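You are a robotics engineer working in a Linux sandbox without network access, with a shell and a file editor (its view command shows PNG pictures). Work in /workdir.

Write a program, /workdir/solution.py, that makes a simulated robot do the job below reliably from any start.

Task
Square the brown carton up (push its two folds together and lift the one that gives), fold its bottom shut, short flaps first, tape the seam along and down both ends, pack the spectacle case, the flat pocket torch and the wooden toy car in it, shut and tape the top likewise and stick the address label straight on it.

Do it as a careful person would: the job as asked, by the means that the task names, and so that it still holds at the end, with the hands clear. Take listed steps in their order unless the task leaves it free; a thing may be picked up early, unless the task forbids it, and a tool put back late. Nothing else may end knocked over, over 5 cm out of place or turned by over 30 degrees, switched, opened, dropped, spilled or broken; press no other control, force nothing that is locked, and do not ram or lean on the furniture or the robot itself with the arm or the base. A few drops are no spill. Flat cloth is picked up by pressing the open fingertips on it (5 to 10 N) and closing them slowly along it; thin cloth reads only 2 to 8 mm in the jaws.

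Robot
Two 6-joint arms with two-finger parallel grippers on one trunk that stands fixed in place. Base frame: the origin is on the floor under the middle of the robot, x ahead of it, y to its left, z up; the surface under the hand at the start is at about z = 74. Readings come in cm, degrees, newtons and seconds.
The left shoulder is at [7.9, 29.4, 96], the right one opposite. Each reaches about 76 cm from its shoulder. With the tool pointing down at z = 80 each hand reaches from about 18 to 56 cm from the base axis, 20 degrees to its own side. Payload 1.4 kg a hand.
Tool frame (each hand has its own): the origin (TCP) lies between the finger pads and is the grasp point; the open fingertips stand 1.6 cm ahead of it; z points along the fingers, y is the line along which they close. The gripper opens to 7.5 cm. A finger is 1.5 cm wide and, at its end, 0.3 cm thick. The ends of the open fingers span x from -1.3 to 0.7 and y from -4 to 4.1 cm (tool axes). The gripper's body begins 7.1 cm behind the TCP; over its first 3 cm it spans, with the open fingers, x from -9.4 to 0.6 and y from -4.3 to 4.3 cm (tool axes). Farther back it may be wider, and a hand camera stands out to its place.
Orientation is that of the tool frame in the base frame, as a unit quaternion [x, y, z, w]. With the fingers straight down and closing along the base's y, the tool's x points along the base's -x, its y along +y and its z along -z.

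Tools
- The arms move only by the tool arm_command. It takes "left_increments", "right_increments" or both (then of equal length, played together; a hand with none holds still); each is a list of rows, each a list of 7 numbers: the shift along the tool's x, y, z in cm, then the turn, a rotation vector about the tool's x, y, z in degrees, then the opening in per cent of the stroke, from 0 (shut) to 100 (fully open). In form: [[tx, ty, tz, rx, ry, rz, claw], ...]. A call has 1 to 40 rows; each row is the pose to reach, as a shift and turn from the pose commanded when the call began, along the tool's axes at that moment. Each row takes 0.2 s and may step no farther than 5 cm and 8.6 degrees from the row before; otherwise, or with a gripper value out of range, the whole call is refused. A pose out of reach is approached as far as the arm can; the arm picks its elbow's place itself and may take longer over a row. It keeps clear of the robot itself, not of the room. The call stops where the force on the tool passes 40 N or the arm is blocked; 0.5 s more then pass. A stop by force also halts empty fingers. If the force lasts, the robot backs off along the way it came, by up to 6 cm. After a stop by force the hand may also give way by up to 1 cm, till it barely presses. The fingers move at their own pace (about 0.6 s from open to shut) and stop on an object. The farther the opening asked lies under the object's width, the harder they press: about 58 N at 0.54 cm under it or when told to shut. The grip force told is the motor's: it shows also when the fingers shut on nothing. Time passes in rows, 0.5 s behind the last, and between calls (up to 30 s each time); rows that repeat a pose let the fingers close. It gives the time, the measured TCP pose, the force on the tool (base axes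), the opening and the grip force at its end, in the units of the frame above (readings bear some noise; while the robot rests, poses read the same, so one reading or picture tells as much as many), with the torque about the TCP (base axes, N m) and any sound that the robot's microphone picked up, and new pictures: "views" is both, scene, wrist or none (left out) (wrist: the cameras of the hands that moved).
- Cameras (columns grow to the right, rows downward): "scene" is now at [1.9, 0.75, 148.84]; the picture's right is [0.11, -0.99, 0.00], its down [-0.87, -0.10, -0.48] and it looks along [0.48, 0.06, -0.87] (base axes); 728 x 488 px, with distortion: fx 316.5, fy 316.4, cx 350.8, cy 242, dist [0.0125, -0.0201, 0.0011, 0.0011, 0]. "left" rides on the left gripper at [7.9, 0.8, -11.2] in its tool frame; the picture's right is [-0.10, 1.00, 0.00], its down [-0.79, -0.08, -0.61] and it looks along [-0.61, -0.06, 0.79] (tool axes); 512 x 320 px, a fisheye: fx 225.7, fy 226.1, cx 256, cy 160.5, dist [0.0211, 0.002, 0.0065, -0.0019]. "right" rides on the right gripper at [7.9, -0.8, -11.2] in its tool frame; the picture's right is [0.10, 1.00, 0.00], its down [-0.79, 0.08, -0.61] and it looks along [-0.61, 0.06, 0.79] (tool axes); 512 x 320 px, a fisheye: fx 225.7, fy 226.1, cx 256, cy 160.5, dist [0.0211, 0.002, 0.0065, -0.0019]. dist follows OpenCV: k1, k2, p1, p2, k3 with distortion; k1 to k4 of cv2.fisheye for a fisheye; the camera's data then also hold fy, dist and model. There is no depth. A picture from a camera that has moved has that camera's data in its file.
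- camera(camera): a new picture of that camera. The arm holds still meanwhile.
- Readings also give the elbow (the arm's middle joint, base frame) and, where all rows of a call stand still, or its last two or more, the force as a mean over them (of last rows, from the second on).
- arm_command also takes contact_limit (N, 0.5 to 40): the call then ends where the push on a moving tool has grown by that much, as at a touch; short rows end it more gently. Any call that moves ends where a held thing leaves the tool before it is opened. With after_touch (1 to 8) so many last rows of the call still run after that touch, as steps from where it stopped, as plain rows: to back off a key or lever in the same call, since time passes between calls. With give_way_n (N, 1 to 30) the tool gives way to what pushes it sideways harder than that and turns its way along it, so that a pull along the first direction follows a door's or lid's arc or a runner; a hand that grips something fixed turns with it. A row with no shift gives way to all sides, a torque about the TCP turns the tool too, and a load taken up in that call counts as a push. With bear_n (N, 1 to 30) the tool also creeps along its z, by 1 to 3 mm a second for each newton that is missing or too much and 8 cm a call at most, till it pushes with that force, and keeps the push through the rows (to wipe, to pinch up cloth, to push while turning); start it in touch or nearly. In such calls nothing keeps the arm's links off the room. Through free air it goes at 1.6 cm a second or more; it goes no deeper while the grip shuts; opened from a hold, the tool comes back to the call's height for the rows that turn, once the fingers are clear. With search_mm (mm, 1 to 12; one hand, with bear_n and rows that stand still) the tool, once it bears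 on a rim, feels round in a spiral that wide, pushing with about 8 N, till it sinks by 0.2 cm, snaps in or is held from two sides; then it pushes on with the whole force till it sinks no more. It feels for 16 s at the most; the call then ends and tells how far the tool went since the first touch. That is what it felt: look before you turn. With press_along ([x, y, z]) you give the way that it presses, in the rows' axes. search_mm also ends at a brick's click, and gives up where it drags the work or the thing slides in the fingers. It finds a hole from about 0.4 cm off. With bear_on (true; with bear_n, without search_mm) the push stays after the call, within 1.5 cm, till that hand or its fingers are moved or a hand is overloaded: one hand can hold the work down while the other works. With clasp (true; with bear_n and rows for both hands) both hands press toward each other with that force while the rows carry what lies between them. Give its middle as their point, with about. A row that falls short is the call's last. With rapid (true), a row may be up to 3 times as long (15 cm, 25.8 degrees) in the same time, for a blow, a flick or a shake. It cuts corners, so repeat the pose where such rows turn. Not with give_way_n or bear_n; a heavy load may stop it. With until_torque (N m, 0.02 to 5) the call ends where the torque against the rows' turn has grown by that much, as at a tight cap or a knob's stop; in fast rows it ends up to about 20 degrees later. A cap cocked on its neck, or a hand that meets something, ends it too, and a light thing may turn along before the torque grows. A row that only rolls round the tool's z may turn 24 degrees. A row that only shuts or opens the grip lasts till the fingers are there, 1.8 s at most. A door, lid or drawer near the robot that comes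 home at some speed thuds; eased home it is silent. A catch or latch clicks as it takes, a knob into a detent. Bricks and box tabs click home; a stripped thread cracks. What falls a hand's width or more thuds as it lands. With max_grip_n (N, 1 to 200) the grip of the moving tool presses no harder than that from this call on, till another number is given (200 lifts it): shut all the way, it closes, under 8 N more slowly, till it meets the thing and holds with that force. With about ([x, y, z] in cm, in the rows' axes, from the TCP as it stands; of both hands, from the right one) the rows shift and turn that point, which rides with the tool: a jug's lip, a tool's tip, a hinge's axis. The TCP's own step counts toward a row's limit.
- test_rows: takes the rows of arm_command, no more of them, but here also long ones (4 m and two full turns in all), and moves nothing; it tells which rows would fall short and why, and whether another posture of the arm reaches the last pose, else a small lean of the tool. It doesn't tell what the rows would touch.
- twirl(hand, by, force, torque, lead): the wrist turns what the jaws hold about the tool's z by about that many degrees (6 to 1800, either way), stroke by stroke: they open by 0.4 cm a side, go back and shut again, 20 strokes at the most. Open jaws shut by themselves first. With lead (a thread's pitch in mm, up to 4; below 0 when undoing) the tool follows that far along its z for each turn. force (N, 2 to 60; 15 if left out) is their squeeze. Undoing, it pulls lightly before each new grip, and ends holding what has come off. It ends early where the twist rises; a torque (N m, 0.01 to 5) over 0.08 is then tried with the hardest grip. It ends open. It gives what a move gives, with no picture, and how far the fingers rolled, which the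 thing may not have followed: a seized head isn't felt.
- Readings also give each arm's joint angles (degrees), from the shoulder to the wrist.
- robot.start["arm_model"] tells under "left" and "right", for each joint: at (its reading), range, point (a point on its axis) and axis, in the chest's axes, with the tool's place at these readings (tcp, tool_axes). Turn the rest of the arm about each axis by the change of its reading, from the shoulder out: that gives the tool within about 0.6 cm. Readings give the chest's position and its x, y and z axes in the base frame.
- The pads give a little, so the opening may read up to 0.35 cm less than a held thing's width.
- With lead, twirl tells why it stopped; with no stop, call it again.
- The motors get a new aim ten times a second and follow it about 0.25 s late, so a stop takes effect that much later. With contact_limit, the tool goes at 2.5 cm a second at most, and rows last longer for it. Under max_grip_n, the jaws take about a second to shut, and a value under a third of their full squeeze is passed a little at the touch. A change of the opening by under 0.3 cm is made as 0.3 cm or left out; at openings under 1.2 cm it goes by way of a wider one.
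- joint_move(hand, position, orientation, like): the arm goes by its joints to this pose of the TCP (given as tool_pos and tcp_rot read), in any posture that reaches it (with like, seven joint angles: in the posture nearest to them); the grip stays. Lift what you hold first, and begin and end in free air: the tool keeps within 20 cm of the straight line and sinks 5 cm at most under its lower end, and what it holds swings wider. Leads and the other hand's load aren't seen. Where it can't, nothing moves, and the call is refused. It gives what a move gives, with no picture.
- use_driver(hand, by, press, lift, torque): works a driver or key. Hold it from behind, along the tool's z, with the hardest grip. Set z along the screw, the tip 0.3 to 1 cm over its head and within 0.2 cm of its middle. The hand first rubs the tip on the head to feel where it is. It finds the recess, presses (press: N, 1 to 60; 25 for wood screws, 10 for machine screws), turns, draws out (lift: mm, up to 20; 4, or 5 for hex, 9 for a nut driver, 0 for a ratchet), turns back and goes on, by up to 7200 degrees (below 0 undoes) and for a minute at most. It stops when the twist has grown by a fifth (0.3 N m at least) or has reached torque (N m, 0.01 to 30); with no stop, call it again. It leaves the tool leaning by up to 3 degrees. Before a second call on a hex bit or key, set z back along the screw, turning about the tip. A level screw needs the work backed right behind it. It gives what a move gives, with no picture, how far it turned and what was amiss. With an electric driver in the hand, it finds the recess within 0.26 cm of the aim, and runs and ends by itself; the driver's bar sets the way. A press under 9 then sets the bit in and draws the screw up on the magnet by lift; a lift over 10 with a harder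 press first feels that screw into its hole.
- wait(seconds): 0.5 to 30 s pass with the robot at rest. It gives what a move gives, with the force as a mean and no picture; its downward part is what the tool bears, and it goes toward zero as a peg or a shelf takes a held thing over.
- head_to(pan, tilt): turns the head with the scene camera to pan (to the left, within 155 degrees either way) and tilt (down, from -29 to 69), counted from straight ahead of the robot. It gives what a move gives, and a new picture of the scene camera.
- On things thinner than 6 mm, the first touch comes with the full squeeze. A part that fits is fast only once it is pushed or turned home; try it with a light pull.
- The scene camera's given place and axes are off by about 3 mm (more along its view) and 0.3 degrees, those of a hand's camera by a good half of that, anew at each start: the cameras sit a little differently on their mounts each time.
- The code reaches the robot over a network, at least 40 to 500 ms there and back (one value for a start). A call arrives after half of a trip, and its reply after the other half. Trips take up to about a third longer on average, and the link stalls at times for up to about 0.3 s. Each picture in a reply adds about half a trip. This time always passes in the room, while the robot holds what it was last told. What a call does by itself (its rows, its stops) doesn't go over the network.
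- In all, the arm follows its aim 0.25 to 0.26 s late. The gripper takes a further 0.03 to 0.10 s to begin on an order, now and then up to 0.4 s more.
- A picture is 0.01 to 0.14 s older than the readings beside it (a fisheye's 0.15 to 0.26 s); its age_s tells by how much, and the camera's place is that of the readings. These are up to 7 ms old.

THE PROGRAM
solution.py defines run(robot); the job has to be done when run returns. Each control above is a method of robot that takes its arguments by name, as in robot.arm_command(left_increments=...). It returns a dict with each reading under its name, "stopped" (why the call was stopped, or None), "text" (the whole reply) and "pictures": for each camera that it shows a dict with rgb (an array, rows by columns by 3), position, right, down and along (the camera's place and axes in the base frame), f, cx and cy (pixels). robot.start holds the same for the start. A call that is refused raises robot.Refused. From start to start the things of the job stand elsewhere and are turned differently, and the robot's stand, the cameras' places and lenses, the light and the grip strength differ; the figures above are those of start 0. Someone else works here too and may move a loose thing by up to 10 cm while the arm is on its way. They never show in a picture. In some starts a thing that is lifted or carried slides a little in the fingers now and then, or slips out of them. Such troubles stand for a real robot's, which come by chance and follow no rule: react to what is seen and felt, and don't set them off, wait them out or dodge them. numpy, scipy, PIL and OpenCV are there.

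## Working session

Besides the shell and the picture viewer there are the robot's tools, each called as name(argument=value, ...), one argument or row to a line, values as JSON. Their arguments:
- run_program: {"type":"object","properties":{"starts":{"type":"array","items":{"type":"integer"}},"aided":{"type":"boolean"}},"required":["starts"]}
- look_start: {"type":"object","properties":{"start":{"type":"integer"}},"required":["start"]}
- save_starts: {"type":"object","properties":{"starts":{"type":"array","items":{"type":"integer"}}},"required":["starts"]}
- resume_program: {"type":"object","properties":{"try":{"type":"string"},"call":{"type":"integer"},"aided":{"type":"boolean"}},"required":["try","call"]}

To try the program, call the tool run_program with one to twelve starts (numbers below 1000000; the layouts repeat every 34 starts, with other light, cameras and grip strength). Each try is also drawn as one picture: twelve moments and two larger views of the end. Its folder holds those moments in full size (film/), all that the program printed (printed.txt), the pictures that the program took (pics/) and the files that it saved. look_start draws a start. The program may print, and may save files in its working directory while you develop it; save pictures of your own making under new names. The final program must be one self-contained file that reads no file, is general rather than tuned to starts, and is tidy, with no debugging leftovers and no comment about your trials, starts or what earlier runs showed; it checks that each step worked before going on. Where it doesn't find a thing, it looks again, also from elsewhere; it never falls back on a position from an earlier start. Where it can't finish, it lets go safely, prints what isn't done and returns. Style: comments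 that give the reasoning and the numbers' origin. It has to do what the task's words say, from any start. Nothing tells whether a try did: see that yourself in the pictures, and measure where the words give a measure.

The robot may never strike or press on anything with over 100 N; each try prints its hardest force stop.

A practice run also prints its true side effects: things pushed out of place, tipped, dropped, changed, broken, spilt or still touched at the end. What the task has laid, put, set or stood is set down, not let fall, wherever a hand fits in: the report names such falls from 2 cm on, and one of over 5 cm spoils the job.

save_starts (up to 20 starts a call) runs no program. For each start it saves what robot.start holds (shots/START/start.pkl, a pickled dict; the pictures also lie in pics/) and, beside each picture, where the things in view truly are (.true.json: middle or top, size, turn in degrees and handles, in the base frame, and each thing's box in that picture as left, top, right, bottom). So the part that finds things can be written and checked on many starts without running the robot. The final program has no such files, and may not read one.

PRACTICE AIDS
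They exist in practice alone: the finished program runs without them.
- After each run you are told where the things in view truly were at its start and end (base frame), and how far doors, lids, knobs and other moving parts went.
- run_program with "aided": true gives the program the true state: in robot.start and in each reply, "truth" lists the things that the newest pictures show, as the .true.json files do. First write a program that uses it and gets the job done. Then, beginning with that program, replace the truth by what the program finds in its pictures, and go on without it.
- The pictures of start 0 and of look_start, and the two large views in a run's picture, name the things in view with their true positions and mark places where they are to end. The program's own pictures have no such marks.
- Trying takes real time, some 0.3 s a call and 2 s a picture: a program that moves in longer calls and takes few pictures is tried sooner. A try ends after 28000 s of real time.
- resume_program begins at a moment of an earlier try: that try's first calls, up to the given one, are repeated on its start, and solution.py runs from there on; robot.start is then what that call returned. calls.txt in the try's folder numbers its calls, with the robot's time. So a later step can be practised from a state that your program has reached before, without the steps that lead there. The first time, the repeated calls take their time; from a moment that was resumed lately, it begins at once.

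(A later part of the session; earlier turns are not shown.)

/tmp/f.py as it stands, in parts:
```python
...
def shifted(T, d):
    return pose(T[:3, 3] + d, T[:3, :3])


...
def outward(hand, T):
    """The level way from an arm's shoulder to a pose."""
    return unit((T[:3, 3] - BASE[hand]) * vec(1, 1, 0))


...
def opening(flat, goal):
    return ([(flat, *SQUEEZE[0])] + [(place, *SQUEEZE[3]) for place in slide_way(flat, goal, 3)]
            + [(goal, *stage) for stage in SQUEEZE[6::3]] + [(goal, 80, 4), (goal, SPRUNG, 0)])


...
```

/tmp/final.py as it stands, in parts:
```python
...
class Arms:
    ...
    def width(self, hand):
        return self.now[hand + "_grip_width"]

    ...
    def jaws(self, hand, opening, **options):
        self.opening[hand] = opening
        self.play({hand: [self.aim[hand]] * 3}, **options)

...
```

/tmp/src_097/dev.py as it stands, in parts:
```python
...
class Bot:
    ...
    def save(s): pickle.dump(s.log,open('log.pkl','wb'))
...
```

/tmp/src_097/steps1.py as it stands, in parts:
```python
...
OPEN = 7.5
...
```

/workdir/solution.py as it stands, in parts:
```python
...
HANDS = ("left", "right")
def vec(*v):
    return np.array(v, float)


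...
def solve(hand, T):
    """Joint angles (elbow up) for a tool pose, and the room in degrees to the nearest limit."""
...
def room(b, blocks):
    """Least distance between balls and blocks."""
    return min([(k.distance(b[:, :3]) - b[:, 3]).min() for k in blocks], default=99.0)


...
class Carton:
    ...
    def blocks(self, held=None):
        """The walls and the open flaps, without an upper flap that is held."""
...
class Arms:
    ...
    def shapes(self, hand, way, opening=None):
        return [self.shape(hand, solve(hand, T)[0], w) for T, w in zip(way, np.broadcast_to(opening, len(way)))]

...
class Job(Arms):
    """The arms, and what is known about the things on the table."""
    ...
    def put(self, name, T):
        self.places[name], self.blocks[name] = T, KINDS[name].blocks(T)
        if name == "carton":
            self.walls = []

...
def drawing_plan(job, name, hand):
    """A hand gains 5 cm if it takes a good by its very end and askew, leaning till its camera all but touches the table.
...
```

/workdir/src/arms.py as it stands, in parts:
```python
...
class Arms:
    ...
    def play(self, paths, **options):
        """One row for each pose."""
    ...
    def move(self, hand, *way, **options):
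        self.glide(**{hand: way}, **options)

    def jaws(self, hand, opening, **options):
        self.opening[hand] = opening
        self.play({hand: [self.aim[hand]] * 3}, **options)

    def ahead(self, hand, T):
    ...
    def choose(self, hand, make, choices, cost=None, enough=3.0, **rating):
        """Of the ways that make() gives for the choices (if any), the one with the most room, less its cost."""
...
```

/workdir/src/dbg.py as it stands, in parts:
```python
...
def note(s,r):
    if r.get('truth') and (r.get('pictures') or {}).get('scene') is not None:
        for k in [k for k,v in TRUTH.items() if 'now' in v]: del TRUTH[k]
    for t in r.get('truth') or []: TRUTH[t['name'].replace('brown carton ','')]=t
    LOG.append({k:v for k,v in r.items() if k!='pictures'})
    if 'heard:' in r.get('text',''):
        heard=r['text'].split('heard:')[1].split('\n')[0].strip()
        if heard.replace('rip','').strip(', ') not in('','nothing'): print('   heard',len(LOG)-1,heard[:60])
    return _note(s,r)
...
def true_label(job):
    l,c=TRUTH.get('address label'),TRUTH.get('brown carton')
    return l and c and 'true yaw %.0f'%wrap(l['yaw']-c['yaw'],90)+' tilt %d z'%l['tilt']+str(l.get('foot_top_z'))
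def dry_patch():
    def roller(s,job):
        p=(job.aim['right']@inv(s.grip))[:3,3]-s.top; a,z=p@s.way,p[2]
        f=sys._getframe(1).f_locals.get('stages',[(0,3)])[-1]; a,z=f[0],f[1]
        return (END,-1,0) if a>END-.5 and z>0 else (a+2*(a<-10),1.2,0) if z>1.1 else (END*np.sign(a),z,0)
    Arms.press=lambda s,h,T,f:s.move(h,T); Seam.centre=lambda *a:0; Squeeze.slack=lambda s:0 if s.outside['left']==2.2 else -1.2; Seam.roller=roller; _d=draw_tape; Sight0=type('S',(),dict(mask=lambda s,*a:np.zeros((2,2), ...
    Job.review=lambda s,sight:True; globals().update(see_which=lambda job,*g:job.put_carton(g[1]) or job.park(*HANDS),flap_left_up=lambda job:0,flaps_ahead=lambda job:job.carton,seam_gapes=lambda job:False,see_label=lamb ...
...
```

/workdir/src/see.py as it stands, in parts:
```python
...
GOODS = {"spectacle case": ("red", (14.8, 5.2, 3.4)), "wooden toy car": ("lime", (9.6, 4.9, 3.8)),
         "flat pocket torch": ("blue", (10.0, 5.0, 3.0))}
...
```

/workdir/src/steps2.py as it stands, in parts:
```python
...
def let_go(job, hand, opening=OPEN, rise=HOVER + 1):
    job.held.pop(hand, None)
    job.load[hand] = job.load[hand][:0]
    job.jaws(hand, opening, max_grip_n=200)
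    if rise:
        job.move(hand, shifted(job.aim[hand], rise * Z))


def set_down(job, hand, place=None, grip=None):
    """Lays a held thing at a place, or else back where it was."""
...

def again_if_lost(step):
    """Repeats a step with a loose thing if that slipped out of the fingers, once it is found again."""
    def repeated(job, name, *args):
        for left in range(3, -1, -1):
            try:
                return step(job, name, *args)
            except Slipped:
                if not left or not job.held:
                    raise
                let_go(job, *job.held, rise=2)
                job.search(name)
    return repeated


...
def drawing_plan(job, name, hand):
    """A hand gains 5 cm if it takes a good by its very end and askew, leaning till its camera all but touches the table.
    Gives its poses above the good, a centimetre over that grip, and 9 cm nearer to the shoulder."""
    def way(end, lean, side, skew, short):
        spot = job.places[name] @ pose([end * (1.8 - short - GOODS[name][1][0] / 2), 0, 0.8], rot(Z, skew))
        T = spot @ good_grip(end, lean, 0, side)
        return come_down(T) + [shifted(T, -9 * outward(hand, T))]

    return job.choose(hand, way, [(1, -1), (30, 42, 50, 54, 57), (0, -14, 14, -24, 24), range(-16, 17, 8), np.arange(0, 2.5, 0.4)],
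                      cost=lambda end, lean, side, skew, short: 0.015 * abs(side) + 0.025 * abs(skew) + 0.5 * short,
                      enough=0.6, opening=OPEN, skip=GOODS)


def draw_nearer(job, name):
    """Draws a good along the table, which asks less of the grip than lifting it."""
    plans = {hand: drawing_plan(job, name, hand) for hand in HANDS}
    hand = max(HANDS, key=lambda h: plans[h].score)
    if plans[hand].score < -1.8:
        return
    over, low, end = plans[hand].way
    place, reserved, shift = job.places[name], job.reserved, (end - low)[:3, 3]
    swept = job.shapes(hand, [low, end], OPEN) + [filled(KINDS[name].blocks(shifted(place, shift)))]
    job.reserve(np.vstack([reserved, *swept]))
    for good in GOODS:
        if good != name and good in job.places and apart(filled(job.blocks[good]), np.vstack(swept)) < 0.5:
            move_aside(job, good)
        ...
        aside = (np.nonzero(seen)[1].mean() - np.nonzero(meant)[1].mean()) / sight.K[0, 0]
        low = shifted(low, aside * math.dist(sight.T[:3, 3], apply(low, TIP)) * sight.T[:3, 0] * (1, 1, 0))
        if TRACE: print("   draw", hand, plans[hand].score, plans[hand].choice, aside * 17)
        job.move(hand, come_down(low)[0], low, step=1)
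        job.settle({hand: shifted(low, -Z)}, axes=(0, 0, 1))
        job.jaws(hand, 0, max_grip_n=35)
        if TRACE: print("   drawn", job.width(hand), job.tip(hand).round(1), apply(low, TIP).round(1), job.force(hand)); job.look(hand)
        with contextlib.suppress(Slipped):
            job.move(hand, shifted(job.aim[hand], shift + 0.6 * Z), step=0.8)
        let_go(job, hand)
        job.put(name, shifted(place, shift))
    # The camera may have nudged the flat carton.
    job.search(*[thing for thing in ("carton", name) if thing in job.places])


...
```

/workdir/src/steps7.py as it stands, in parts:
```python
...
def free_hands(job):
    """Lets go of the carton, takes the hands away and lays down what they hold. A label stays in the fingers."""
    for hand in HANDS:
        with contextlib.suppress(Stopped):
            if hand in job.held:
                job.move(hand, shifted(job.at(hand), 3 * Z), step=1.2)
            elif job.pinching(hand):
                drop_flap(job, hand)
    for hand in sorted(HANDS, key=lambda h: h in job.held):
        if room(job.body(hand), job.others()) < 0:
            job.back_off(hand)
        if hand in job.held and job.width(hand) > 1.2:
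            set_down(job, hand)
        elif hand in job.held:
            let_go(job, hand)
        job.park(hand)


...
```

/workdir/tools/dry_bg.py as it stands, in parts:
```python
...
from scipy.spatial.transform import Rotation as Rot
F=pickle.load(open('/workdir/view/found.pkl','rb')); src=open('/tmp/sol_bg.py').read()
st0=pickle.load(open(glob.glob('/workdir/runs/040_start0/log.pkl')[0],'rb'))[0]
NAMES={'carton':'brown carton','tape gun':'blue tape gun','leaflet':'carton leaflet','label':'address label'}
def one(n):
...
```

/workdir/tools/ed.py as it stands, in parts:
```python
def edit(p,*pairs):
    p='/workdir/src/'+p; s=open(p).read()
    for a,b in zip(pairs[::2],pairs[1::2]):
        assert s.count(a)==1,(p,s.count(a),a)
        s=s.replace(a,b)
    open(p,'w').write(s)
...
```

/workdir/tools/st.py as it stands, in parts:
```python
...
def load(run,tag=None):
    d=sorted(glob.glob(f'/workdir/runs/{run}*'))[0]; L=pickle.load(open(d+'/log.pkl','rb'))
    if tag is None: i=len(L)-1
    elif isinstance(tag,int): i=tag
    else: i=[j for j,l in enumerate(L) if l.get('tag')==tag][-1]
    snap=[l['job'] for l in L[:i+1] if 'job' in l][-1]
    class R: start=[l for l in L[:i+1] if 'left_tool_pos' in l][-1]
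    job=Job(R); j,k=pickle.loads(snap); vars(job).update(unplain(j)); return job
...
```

```bash
cd /workdir; grep -n "jaws(" src/steps*.py | cut -c1-150; cat > /tmp/e.py <<'EOF'
exec(open('/workdir/tools/ed.py').read())
edit('arms.py','''        self.opening[hand] = opening
        self.play({hand: [self.aim[hand]] * 3}, **options)
''','''        """A thing that turns between closing jaws may be reported as lost. Their width tells whether it is."""
        self.opening[hand] = opening
        with contextlib.suppress(Slipped):
            return self.play({hand: [self.aim[hand]] * 3}, **options)
        self.play({hand: [self.aim[hand]] * 3})
''')
edit('steps2.py','''    return job.choose(hand, way, [(1, -1), (30, 42, 50, 54, 57), (0, -14, 14, -24, 24), range(-16, 17, 8), np.arange(0, 2.5, 0.4)],
                      cost=lambda end, lean, side, skew, short: 0.015 * abs(side) + 0.025 * abs(skew) + 0.5 * short,
                      enough=0.6, opening=OPEN, skip=GOODS)''','''    # With more lean to the side, the upper finger would pass over the torch, whose body is 2.4 cm high.
    sides = (0, -14, 14) if name == "flat pocket torch" else (0, -14, 14, -24, 24)
    return job.choose(hand, way, [(1, -1), (30, 42, 50, 54, 57), sides, range(-16, 17, 8), np.arange(0, 2.5, 0.4)],
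                      cost=lambda end, lean, side, skew, short: 0.001 * side ** 2 + 0.025 * abs(skew) + 0.5 * short,
                      enough=0.6, opening=OPEN, skip=GOODS)''',
'''            job.move(hand, shifted(job.aim[hand], shift + 0.6 * Z), step=0.8)''','''            job.move(hand, *(shifted(job.aim[hand], share * shift + 1.2 * Z) for share in (0.2, 1)), step=0.8)''',
'''    if plans[hand].score < -1.8:''','''    if plans[hand].score < -2:''')
EOF
python3 /tmp/e.py; ./build e40 >/dev/null; LIM=-0.8 ./py tools/dry.py -h 5 32 24 3 13 11;  cat src/steps6.py
```

```text
src/steps2.py:63:        job.jaws(hand, 0, max_grip_n=force)
src/steps2.py:81:    job.jaws(hand, opening, max_grip_n=200)
src/steps2.py:216:        job.jaws(hand, 0, max_grip_n=35)
src/steps2.py:347:    job.jaws("right", 0, max_grip_n=200)
src/steps3.py:341:        job.jaws(hand, opening / 2)
src/steps3.py:343:    job.jaws(hand, 0)
src/steps3.py:347:            job.jaws(hand, job.width(hand) + 0.8)
src/steps3.py:349:            job.jaws(hand, 0)
src/steps3.py:351:        job.jaws(hand, opening)
src/steps3.py:432:        job.jaws("left", 3.5)
src/steps3.py:453:    job.jaws(hand, 3.5)
src/steps4.py:146:    job.jaws("left", 4.5)
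src/steps4.py:151:        job.jaws("left", 6)
src/steps4.py:280:        job.jaws("left", 2.2)
src/steps6.py:94:        job.jaws("left", 0)
src/steps6.py:99:        job.jaws("left", job.width("left") + 0.8)
src/steps6.py:156:        job.jaws("left", 1.2)
src/steps7.py:23:    job.jaws(hand, 2.0)
5: cpu 8 46 -23 -57 moves 2 | 32: cpu 41 46 -23 -57 moves 8 open 51 -30 -86 -> 47 -30 -119 | 24: cpu 36 46 -23 -57 moves 7 open 52 -24 -89 -> 50 -22 -100 | 3: cpu 37 46 -23 -57 moves 4 open 46 -24 -89 -> 50 -22 -100 | 13: cpu 38 46 -23 -57 moves 5 open 52 -31 -85 -> 47 -30 -119 | 11: cpu 31 46 -23 -57 moves 7 open 50 -25 -108
move the flat pocket torch None -  => 5:-99.0 
FAILED Failed('found no way to move the flat pocket torch') ve_aside:1514', 'move_good:1506', 'take_good:1392' => 5 
move the flat pocket torch  => 32:-1.0 
margin left off_flap => 32:-2.0 24:-2.0 11:-2.0 


# ---------------------------------------------------------------- the label
LABEL_HELD = vec(-4.3, 0, 0)  # the finger ends 1 cm short of the feeder's lip
LABEL_ASIDE = 3.3  # from the seam, so that the label lies on one flap as on the leaflet


def label_grip(flip, slant, pitch=0):
    """The jaws over and under the end of the label that juts out."""
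    return tip_at(LABEL_HELD, rot(Y, pitch) @ frame(heading(slant), y=flip * Z))


def label_place(carton):
    return carton.T @ pose([0, LABEL_ASIDE, HEIGHT / 2 + CARD])


def laying(place, flip, slant, pitch):
    """The hand comes down till the label, drooping head first, has slid out flat. The lower finger stays clear of the top."""
    return [shifted(place @ label_grip(flip, slant, pitch), up * Z) for up in (10, 4, 1.0)]


def label_plan(job, carton):
    """At the feeder the forearm is low, so it has to keep well clear of the carton."""
    label, place = job.places["label"], label_place(carton)

    def way(flip, slant, taking, pitch):
        T = label @ label_grip(flip, slant, taking)
        peeling = [shifted(T, -4 * label[:3, 0]), shifted(T, 0.6 * Z), shifted(T, 7 * Z + label[:3, 0])]
        return peeling + laying(place, flip, slant, pitch)

    around = job.blocks["label"][:1] + [Block(carton.T, vec(LENGTH, WIDTH, HEIGHT) + 4)]
    return job.choose("left", way, [(1, -1), (0, -15, 15, -30, 30), (0, 10, 20, 30), (20, 26, 32)], opening=[OPEN] * 2 + [0] * 4,
                      cost=lambda flip, slant, taking, pitch: 0.03 * (abs(slant) + taking + pitch - 20), enough=2.0,
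                      skip=["label", "carton"], work=[around] * 3 + [carton.blocks()] * 3)


def labelling_place(job):
    """The nearest place for the carton that leaves the left hand room at the feeder."""
    best = (label_plan(job, job.carton).score + 0.5, job.carton.T)
    moves = itertools.product((-8, -6, -4, 0, 4), (-17, -14, -10, -6, 0, 6), (0, -13, -25))
    for x, y, yaw in sorted(moves, key=lambda move: np.linalg.norm(move * vec(1, 1, 0.5)))[1:]:
        carton = job.carton.moved(vec(x, y, 0), yaw)
        free = min(room(filled(carton.hull()), job.others("carton")), job.inside_edge(corners(carton.hull()[0])) + 4)
        if best[0] < 0 and free > 1.5:
            score = label_plan(job, carton).score
            if score > best[0] and slide_plan(job, carton).score > -1.5:
                best = (score, carton.T)
    return best[1]


def see_label(job, place):
    """Where the label lies on the carton, from its white part between the head and the end that may still be held up."""
    sight = job.look()
    white = ~grown(~grown(sight.mask("grey") & (sight.light > 0.1), 2), 2)
    score = np.where(white, 1.0, np.where(sight.mask("card", "tape"), -1.0, 0.0))
    flat = sight.draw([prism(place @ pose(5 * X), oblong(14, 18), 0, 0)]) > 0

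    def solids(x, y, yaw):
        return [prism(place @ pose([x, y, 0], rot(Z, yaw)) @ pose(-0.9 * X), oblong(LABEL[0] - 1.8, LABEL[1]), 0, 0)]

    (x, y, yaw), share, against = sight.fit(score * flat, solids, [(0, y, 0) for y in (-2, 0, 2)], (1.5, 1.5, 8))
    if TRACE or KEEP.get("label"): print("   label %.1f %.1f %.1f" % (x, y, yaw), round(share, 2), round(against, 2), true_label(job))
    return place @ pose([x, y, 0], rot(Z, yaw)) if share > 0.25 and against < 0.1 else None


def feel_feeder(job, T, forward):
    """The label juts out by only 2.4 cm, and eye and hand together may be as far off. So the lower finger feels for the
    feeder's front, under the lip. Gives the pose with the finger ends 0.8 cm short of that lip, which is as deep."""
    T = job.ahead("left", T)
    gone = 1.8 + OPEN / 2 * abs(T[:3, 1] @ forward) - 0.75 * abs(T[:3, 0] @ forward)
    job.move("left", shifted(T, (gone - 2.3) * forward), step=1)
    tip, force = job.tip("left"), job.force("left")
    farther = (job.feel(["left"], forward, 6, farthest=5.2)["left"] - tip) @ forward - 2.3
    met = farther < 2 or (force - job.force("left")) @ forward >= 6
    if TRACE: print("   feeder %.1f" % farther, met)
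    return shifted(T, (farther * met + 0.2) * forward)


@again_if_missed
def take_label(job):
    """Peels the label off its feeder."""
    job.search("label")
    slide_to(job, labelling_place(job), 1.5, 10)
    job.park("right")
    label, plan = job.places["label"], feasible(label_plan(job, job.carton), "reach the label")
    job.opening["left"] = OPEN
    job.travel("left", plan.way[0])
    if job.find("label", job.look()) and differ(job.places["label"], label, 1.2, 6):
        raise Missed("the label has moved")
    job.settle({"left": plan.way[0]}, turn=True)
    grip = feel_feeder(job, plan.way[1], label[:3, 0])
    for back in np.arange(0, 2.5, 0.6):
        job.move("left", shifted(grip, -back * label[:3, 0]), step=0.7, hold=1)
        job.jaws("left", 0)
        if job.width("left") < 0.15:
            job.label_grip = plan.choice[0], plan.choice[1], plan.choice[3]
            return job.move("left", shifted(job.aim["left"], (plan.way[2] - plan.way[1])[:3, 3]), step=0.8)
        # They have the lip between them. Opened wide, they would pull the sticky label down.
        job.jaws("left", job.width("left") + 0.8)
    job.move("left", shifted(grip, -6 * label[:3, 0]), step=0.7)
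    raise Failed("cannot get hold of the label")


def lay_label(job):
    """Holds the label flat on the carton, where it slides freely till it is pressed, and puts it straight by sight."""
    if not job.label_grip or job.find("label", job.look()):
        take_label(job)
    flip, slant, pitch = job.label_grip
    job.load["left"] = Block(inv(label_grip(flip, slant)) @ pose([1, 0, -1.5]), (9, LABEL[1], 3)).balls()
    job.travel("left", laying(label_place(job.carton), flip, slant, pitch)[0], 0.75)
    job.load["left"] = job.load["left"][:0]
    place = aim = label_place(see_again(job))
    for _ in range(3):
        over, near, low = laying(aim, flip, slant, pitch)
        job.move("left", job.ahead("left", near), step=1.5, turn=4)
        job.move("left", job.ahead("left", low), step=0.7)
        seen = see_label(job, place)
        if seen is None:
            job.move("left", over)
            raise Failed("the label does not show on the carton")
        if not differ(seen, place, 1.2, 2.5):
            break
        job.move("left", job.ahead("left", near), step=1)
        aim = place @ inv(seen) @ aim
    else:
        job.move("left", job.ahead("left", laying(aim, flip, slant, pitch)[2]), step=0.7, turn=3)


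def stick_label(job):
    """The right hand presses the label's head on before the left one lets go, and then all of it, from head to tail.
    It dabs, since rubbing drags the carton along, and the left hand steadies the carton by the near flap."""
    if not job.label_laid:
        lay_label(job)
    carton, place = job.carton, label_place(job.carton)
    bounds = [apply(place, [x, y, 0]) for x, y in ((3.5, 0), (5, 2.5), (5, -2.5), (-5, -2.5), (-5, 2.5))]
    dabs = [apply(place, [x, y, 0]) for i, x in enumerate(np.linspace(5.2, -5.2, 17)) for y in [(0,), (2.5, -2.5)][i % 2]]
    corner = apply(carton.T, [-7.5, -4.5, HEIGHT / 2 + CARD])
    pin = feasible(job.choose("left", lambda pitch, swing: come_down(pointing(corner, pitch, bearing(carton.seam) + swing)),
                              [(25, 35, 45), (-15, 0, 15, 30)], opening=0, skip=["carton"], work=[carton.blocks()] * 2,
                              cost=lambda pitch, swing: 0.03 * abs(pitch - 35) + 0.02 * abs(swing), enough=2.0),
                   "hold the carton").way

    def way(*slope):
        return [pointing(p, *slope) for p in [bounds[0] + 5 * Z, *bounds]]

    mates = [job.body("left")] * 2 + job.shapes("left", pin[1:], 0) * (len(bounds) - 1)
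    plan = feasible(job.choose("right", way, [(80, 70, 60, 50), range(-60, 101, 20), (0, 90, -90, 180)], opening=0,
                               cost=lambda pitch, azimuth, roll: 0.02 * (80 - pitch), enough=2.5, mates=mates,
                               skip=["carton"], work=[carton.blocks()] * len(mates)), "press the label on")
    job.opening["right"] = 0
    job.travel("right", plan.way[0])
    job.move("right", job.ahead("right", shifted(plan.way[1], 1.5 * Z)), step=1)
    job.feel(["right"], -Z, 4, 0.25)
    if job.label_grip:
        job.label_grip, job.label_laid = None, True
        job.jaws("left", 1.2)
        job.move("left", *[shifted(job.aim["left"], -back * place[:3, 0] + up * Z) for back, up in ((4, 0.4), (7, 5))], step=1)
    job.opening["left"] = 0
    job.travel("left", pin[0])
    job.press("left", pin[1], -18 * Z)
    pressed = shifted(job.aim["right"], -bounds[0])
    job.move("right", shifted(job.aim["right"], 1.2 * Z))
    job.move("right", *[shifted(pressed, p + up * Z) for p in dabs for up in (1.2, 1.2, 0.4, -0.3, -0.3, 1.2)])
    job.move("right", shifted(job.aim["right"], 5 * Z))
    job.move("left", pin[0], step=1.2)
    job.park(*HANDS)
    place = label_place(see_again(job))
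    seen = see_label(job, place)
    if seen is None or differ(seen, place, 3, 5):
        raise Failed("the label is not straight on the carton")
```

```bash
cd /workdir; grep -n "def dry_patch" -A28 src/dbg.py | cut -c1-170; cat > /tmp/t7.py <<'EOF'
import sys,pickle; sys.path.insert(0,'/workdir')
from solution import *
F=pickle.load(open('/workdir/view/found.pkl','rb'))[5]
st0=pickle.load(open('/workdir/runs/040_start0/log.pkl','rb'))[0]
class R: start=st0
job=Job(R); name='flat pocket torch'
for n,k in {'carton':'brown carton','leaflet':'carton leaflet','label':'address label'}.items(): job.put(n,F[k])
for dx,dy in ((0,0),(1,0),(-.7,0),(.5,.7),(.5,-.7),(1.2,.8),(0,1)):
  job.put(name,shifted(F[name],vec(dx,dy,0)))
  for hand in HANDS:
    p=drawing_plan(job,name,hand)
    print(dx,dy,hand,round(p.score,1),p.choice[:4],round(p.choice[4],1),[float(round(solve(hand,T)[1],1)) for T in p.way],{n:float(round(min(room(b,k) for b in job.shapes(hand,p.way,OPEN)),1)) for n,k in job.blocks.items()})
EOF
./py /tmp/t7.py
```

```text
109:def dry_patch():
110-    def roller(s,job):
111-        p=(job.aim['right']@inv(s.grip))[:3,3]-s.top; a,z=p@s.way,p[2]
112-        f=sys._getframe(1).f_locals.get('stages',[(0,3)])[-1]; a,z=f[0],f[1]
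113-        return (END,-1,0) if a>END-.5 and z>0 else (a+2*(a<-10),1.2,0) if z>1.1 else (END*np.sign(a),z,0)
114-    Arms.press=lambda s,h,T,f:s.move(h,T); Seam.centre=lambda *a:0; Squeeze.slack=lambda s:0 if s.outside['left']==2.2 else -1.2; Seam.roller=roller; _d=draw_tape; Si
115-    Job.review=lambda s,sight:True; globals().update(see_which=lambda job,*g:job.put_carton(g[1]) or job.park(*HANDS),flap_left_up=lambda job:0,flaps_ahead=lambda job
116-def where(e):
117-    print('FAILED' if DRY else '   at #%d'%(len(LOG)-1),repr(e)[:100 if DRY else 0],[f'{f.name}:{f.lineno}' for f in traceback.extract_tb(e.__traceback__)[1:] if f.na
118-    if DRY: raise SystemExit
119-def finish():
120-    pickle.dump(LOG,open('log.pkl','wb')); print(' '*2600)
121-def run(robot):
122-    job=Job(robot)
123-    try: main(job)
124-    except SystemExit: pass
125-    except Exception as e:
126-        print('FAILED',repr(e),[f'{f.name}:{f.lineno}' for f in traceback.extract_tb(e.__traceback__)[2:] if f.name not in('g','repeated','feasible','play','glide','m
127-    if not DRY: job.call('head_to',pan=150,tilt=-20); finish()
128-def probe(job,tag=''):
129-    see(job,tag)
130-    for h in HANDS: print('      ',h[0],'tip',job.tip(h),'lag',job.tip(h)-apply(job.aim[h],TIP),'F',job.force(h).round())
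131-
132-_follow=Squeeze.follow
133-def follow(s,stages,**k):
134-    if not KEEP.get('probe') or DRY or len(stages)<3 or stages[0][0]>stages[-1][0]: return _follow(s,stages,**k)
135-    for st in stages:
136-        _follow(s,[st],**k); j=s.job; j.look(); c=TRUTH['brown carton']; w=[TRUTH[n]['now'] for n in('left wall','right wall') if n in TRUTH]
137-        print('     cmd',st[0],round(st[1]),'true',w[:1],'tilt',c['tilt'],'z',c['centre'][2],'slack %.1f'%s.slack(),*[(j.tip(h)[2]-s.unloaded(h)[2]).round(1) for h in
0 0 left -2.1 (-1, 57, 14, 0) 2.0 [0.8, 0.3, 45.3] {'carton': 3.6, 'leaflet': 7.2, 'label': -0.9, 'flat pocket torch': 0.8}
0 0 right -0.9 (-1, 57, -14, 8) 1.2 [2.7, 1.4, 46.3] {'carton': 0.1, 'leaflet': 5.9, 'label': 0.3, 'flat pocket torch': 0.6}
1 0 left -3.2 (-1, 57, 14, 0) 2.4 [-1.8, -2.2, 42.7] {'carton': 3.6, 'leaflet': 7.1, 'label': -1.1, 'flat pocket torch': 0.8}
1 0 right -1.4 (-1, 57, -14, 8) 2.0 [1.4, 0.1, 45.0] {'carton': 0.2, 'leaflet': 6.0, 'label': 0.2, 'flat pocket torch': 0.6}
-0.7 0 left -1.3 (-1, 57, 0, 0) 2.4 [0.1, 0.3, 45.1] {'carton': 3.2, 'leaflet': 7.3, 'label': -0.1, 'flat pocket torch': 1.1}
-0.7 0 right -0.5 (-1, 57, -14, 8) 0.0 [1.1, -0.2, 44.7] {'carton': -0.0, 'leaflet': 5.5, 'label': 0.5, 'flat pocket torch': 0.6}
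0.5 0.7 left -2.5 (-1, 57, 14, 0) 2.0 [0.0, -0.4, 44.5] {'carton': 4.1, 'leaflet': 7.5, 'label': -1.3, 'flat pocket torch': 0.8}
0.5 0.7 right -1.6 (-1, 57, -14, 16) 1.2 [0.4, -0.5, 44.5] {'carton': -0.3, 'leaflet': 6.5, 'label': -0.2, 'flat pocket torch': 0.4}
0.5 -0.7 left -2.6 (-1, 57, 14, 0) 2.4 [-1.1, -1.6, 43.4] {'carton': 3.2, 'leaflet': 6.7, 'label': -0.9, 'flat pocket torch': 0.8}
0.5 -0.7 right -1.0 (-1, 57, -14, 0) 2.4 [3.6, 2.0, 46.8] {'carton': 0.4, 'leaflet': 6.0, 'label': 0.7, 'flat pocket torch': 0.8}
1.2 0.8 left -2.9 (-1, 57, 14, 0) 2.4 [-1.0, -1.4, 43.5] {'carton': 4.2, 'leaflet': 7.5, 'label': -1.5, 'flat pocket torch': 0.8}
1.2 0.8 right -2.1 (-1, 57, -14, 16) 2.0 [0.2, -0.6, 44.3] {'carton': -0.3, 'leaflet': 6.7, 'label': -0.5, 'flat pocket torch': 0.4}
0 1 left -2.2 (-1, 57, 0, 0) 2.4 [-0.5, -0.3, 44.6] {'carton': 3.8, 'leaflet': 7.7, 'label': -1.0, 'flat pocket torch': 1.1}
0 1 right -1.5 (-1, 57, -14, 16) 0.8 [0.4, -0.4, 44.5] {'carton': -0.3, 'leaflet': 6.7, 'label': -0.5, 'flat pocket torch': 0.4}
```

```bash
cd /workdir; sed -i 's/if plans\[hand\].score < -2:/if plans[hand].score < -2.6:/' src/steps2.py; python3 - <<'EOF'
s=open('/workdir/src/dbg.py').read()
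s=s.replace("def dry_patch():\n","def dry_patch():\n    _dn=draw_nearer; globals()['draw_nearer']=lambda job,n:(_dn(job,n),job.put(n,shifted(job.places[n],-9*outward('right',job.places[n]))))\n",1)
open('/workdir/src/dbg.py','w').write(s)
EOF
./build e40 >/dev/null; LIM=-0.8 ./py tools/dry.py -h 5 0; python3 - <<'EOF'
from PIL import Image, ImageDraw
import glob
m=Image.new('RGB',(1800,1000))
for i,s in enumerate((259,260,261,263,264,265,266,267,268,269)):
    fs=sorted(glob.glob(f'/workdir/runs/097_start{s}/pics/*_scene.png'))
    im=Image.open(fs[-1]).convert('RGB').crop((270,110,510,310)).resize((450,333),Image.BICUBIC)
    m.paste(im,((i%4)*450,(i//4)*333)); ImageDraw.Draw(m).text(((i%4)*450+3,(i//4)*333+3),str(s),fill='yellow')
m.save('/tmp/m.png')
EOF
```

```text
5: cpu 41 46 -23 -57 moves 8 open 52 -24 -85 -> 50 -22 -100 | 0: cpu 58 46 -23 -57 moves 3 open 37 -19 -89 -> 41 -26 -130
margin left off_flap => 5:-2.0 
```

View /tmp/m.png

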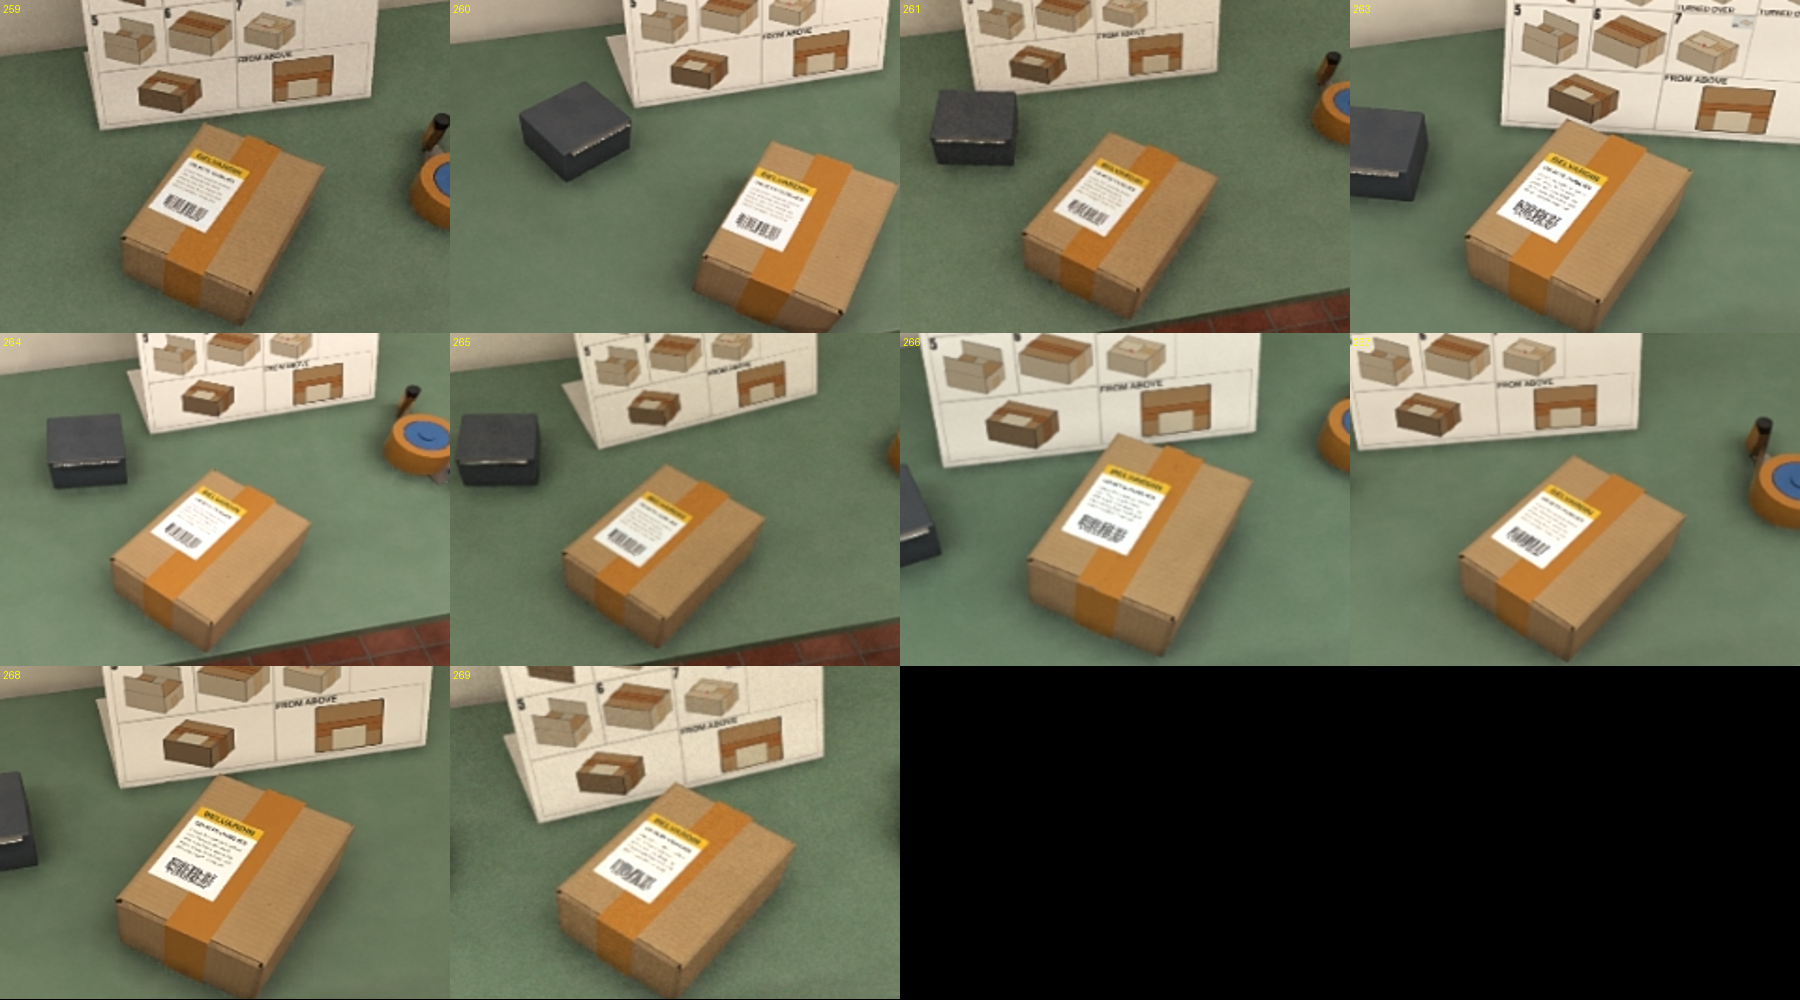

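```bash
cd /workdir; awk '{print}' runs/097_start262/calls.txt | sed -n '368,386p' | tr '\n' ';'; echo; grep -h "left the tool" runs/09[0-9]_start*/printed.txt runs/08[0-9]_start*/printed.txt | grep "^#" | cut -c1-95 | awk '{for(i=1;i<=NF;i++) if($i=="w") print $3, $(i+1)}' | sort | uniq -c | sort -k3 -n | tr '\n' ';'
```

```text
368 839.6 s arm_command;369 839.8 s camera;370 840.7 s arm_command;371 842.2 s arm_command;372 844.8 s arm_command;373 846.0 s arm_command;374 848.1 s arm_command;375 849.8 s arm_command;376 850.7 s arm_command;377 856.8 s arm_command;378 856.9 s camera;379 858.5 s head_to;380 860.4 s head_to;381 861.9 s head_to;382 863.4 s head_to;383 863.5 s camera;384 864.1 s camera;385 865.9 s head_to;386 867.8 s head_to;
      6 l 0.0;     21 r 0.0;      2 l 0.03;      1 r 0.09;      1 r 0.32;      1 r 0.66;      1 r 0.91;      1 l 0.99;      1 r 1.06;      1 r 1.6;      1 r 1.65;      1 r 2.04;      1 l 2.05;      1 r 2.25;      1 l 3.27;      1 l 3.42;      1 r 3.79;
```

```bash
cd /workdir; cat > /tmp/e.py <<'EOF'
exec(open('/workdir/tools/ed.py').read())
edit('steps2.py','''def again_if_lost(step):''','''def give_up(job, hand):
    """Ends a hold after trouble. Jaws that were reported empty may still have the thing by a corner."""
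    job.jaws(hand, 0)
    if job.width(hand) > 1.2:
        set_down(job, hand)
    else:
        let_go(job, hand, rise=2)


def again_if_lost(step):''','''                let_go(job, *job.held, rise=2)
''','''                give_up(job, *job.held)
''')
edit('steps7.py','''        if hand in job.held and job.width(hand) > 1.2:
            set_down(job, hand)
        elif hand in job.held:
            let_go(job, hand)
''','''        if hand in job.held:
            give_up(job, hand)
''')
EOF
python3 /tmp/e.py; ./build e40 >/dev/null; LIM=-0.8 ./py tools/dry.py -h 5 33; python3 tools/final.py; python3 /tmp/unused.py | head -2; awk 'length>130' solution.py; wc -l solution.py; grep -n "TRACE\|LOG\b" solution.py; cp solution.py /tmp/solution_101.py; rm -rf /tmp/src_101; cp -r src /tmp/src_101; sed -n '/^def far_off/,/^def move_aside/p' solution.py
```

```text
5: cpu 39 46 -23 -57 moves 8 open 52 -24 -85 -> 50 -22 -100 | 33: cpu 83 43 -24 -61 moves 4 open 34 -28 -84 -> 41 -26 -119
margin left off_flap => 5:-2.0 
3444 lines; longest 130
unused []
dups []
3444 solution.py
def far_off(job, name):
    """Whether a good is beyond the reach of both hands, for any grip that would lift it."""
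    place, along = job.places[name], GOODS[name][1][0] / 2 - 2
    return all(math.dist(place[:2, 3], BASE[hand][:2]) > 48
               and solve(hand, come_down(place @ good_grip(end, lean, along, side))[0])[1] < 0
               for hand, end, lean, side in itertools.product(HANDS, (1, -1), (30, 50), (0, -12, 12)))


def drawing_plan(job, name, hand):
    """A hand gains 5 cm if it takes a good by its very end and askew, leaning till its camera all but touches the table.
    Gives its poses above the good, a centimetre over that grip, and 9 cm nearer to the shoulder."""
    def way(end, lean, side, skew, short):
        spot = job.places[name] @ pose([end * (1.8 - short - GOODS[name][1][0] / 2), 0, 0.8], rot(Z, skew))
        T = spot @ good_grip(end, lean, 0, side)
        return come_down(T) + [shifted(T, -9 * outward(hand, T))]

    # With more lean to the side, the upper finger would pass over the torch, whose body is 2.4 cm high.
    sides = (0, -14, 14) if name == "flat pocket torch" else (0, -14, 14, -24, 24)
    return job.choose(hand, way, [(1, -1), (30, 42, 50, 54, 57), sides, range(-16, 17, 8), np.arange(0, 2.5, 0.4)],
                      cost=lambda end, lean, side, skew, short: 0.001 * side ** 2 + 0.025 * abs(skew) + 0.5 * short,
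                      enough=0.6, opening=OPEN, skip=GOODS)


def draw_nearer(job, name):
    """Draws a good along the table, which asks less of the grip than lifting it."""
    plans = {hand: drawing_plan(job, name, hand) for hand in HANDS}
    hand = max(HANDS, key=lambda h: plans[h].score)
    if plans[hand].score < -2.6:
        return
    over, low, end = plans[hand].way
    place, reserved, shift = job.places[name], job.reserved, (end - low)[:3, 3]
    swept = job.shapes(hand, [low, end], OPEN) + [filled(KINDS[name].blocks(shifted(place, shift)))]
    job.reserve(np.vstack([reserved, *swept]))
    for good in GOODS:
        if good != name and good in job.places and apart(filled(job.blocks[good]), np.vstack(swept)) < 0.5:
            move_aside(job, good)
    job.reserve(reserved)
    job.park(other(hand))
    job.opening[hand] = OPEN
    job.travel(hand, over)
    # The camera looks so flat that it tells only how far to the side the good lies.
    sight = job.look(hand)
    meant = sight.draw(good_solids(name, place)) > 0
    seen = sight.mask(GOODS[name][0]) & grown(meant, 40)
    if seen.sum() > 0.2 * meant.sum() > 0:
        aside = (np.nonzero(seen)[1].mean() - np.nonzero(meant)[1].mean()) / sight.K[0, 0]
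        low = shifted(low, aside * math.dist(sight.T[:3, 3], apply(low, TIP)) * sight.T[:3, 0] * (1, 1, 0))
        job.move(hand, come_down(low)[0], low, step=1)
        job.settle({hand: shifted(low, -Z)}, axes=(0, 0, 1))
        job.jaws(hand, 0, max_grip_n=35)
        with contextlib.suppress(Slipped):
            job.move(hand, *(shifted(job.aim[hand], share * shift + 1.2 * Z) for share in (0.2, 1)), step=0.8)
        let_go(job, hand)
        job.put(name, shifted(place, shift))
    # The camera may have nudged the flat carton.
    job.search(*[thing for thing in ("carton", name) if thing in job.places])


@again_if_lost
def move_good(job, name, *wishes):
    """If something is moved meanwhile, the chosen spot may be taken, and the good goes back where it was."""
    plans = []

    def plan(place):
        plans.append(feasible(moving_plan(job, name, *wishes), "move the " + name, -4))
        job.park(other(plans[-1].choice[0]))
        return plans[-1].choice

    for _ in range(3):
        if far_off(job, name):
            draw_nearer(job, name)
    hand, grip = take_good(job, name, plan)
    job.travel(hand, come_down(plans[-1].way @ grip)[0], 0.75)
    quiet = job.review(job.look())
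    set_down(job, hand, plans[-1].way if quiet else None)
    job.search(*[name] if quiet else [good for good in GOODS if good in job.places])


def move_aside(job, name):
```

```bash
cd /workdir && wc -l solution.py && cmp solution.py /tmp/solution_101.py && echo same
```

```text
3444 solution.py
same
```

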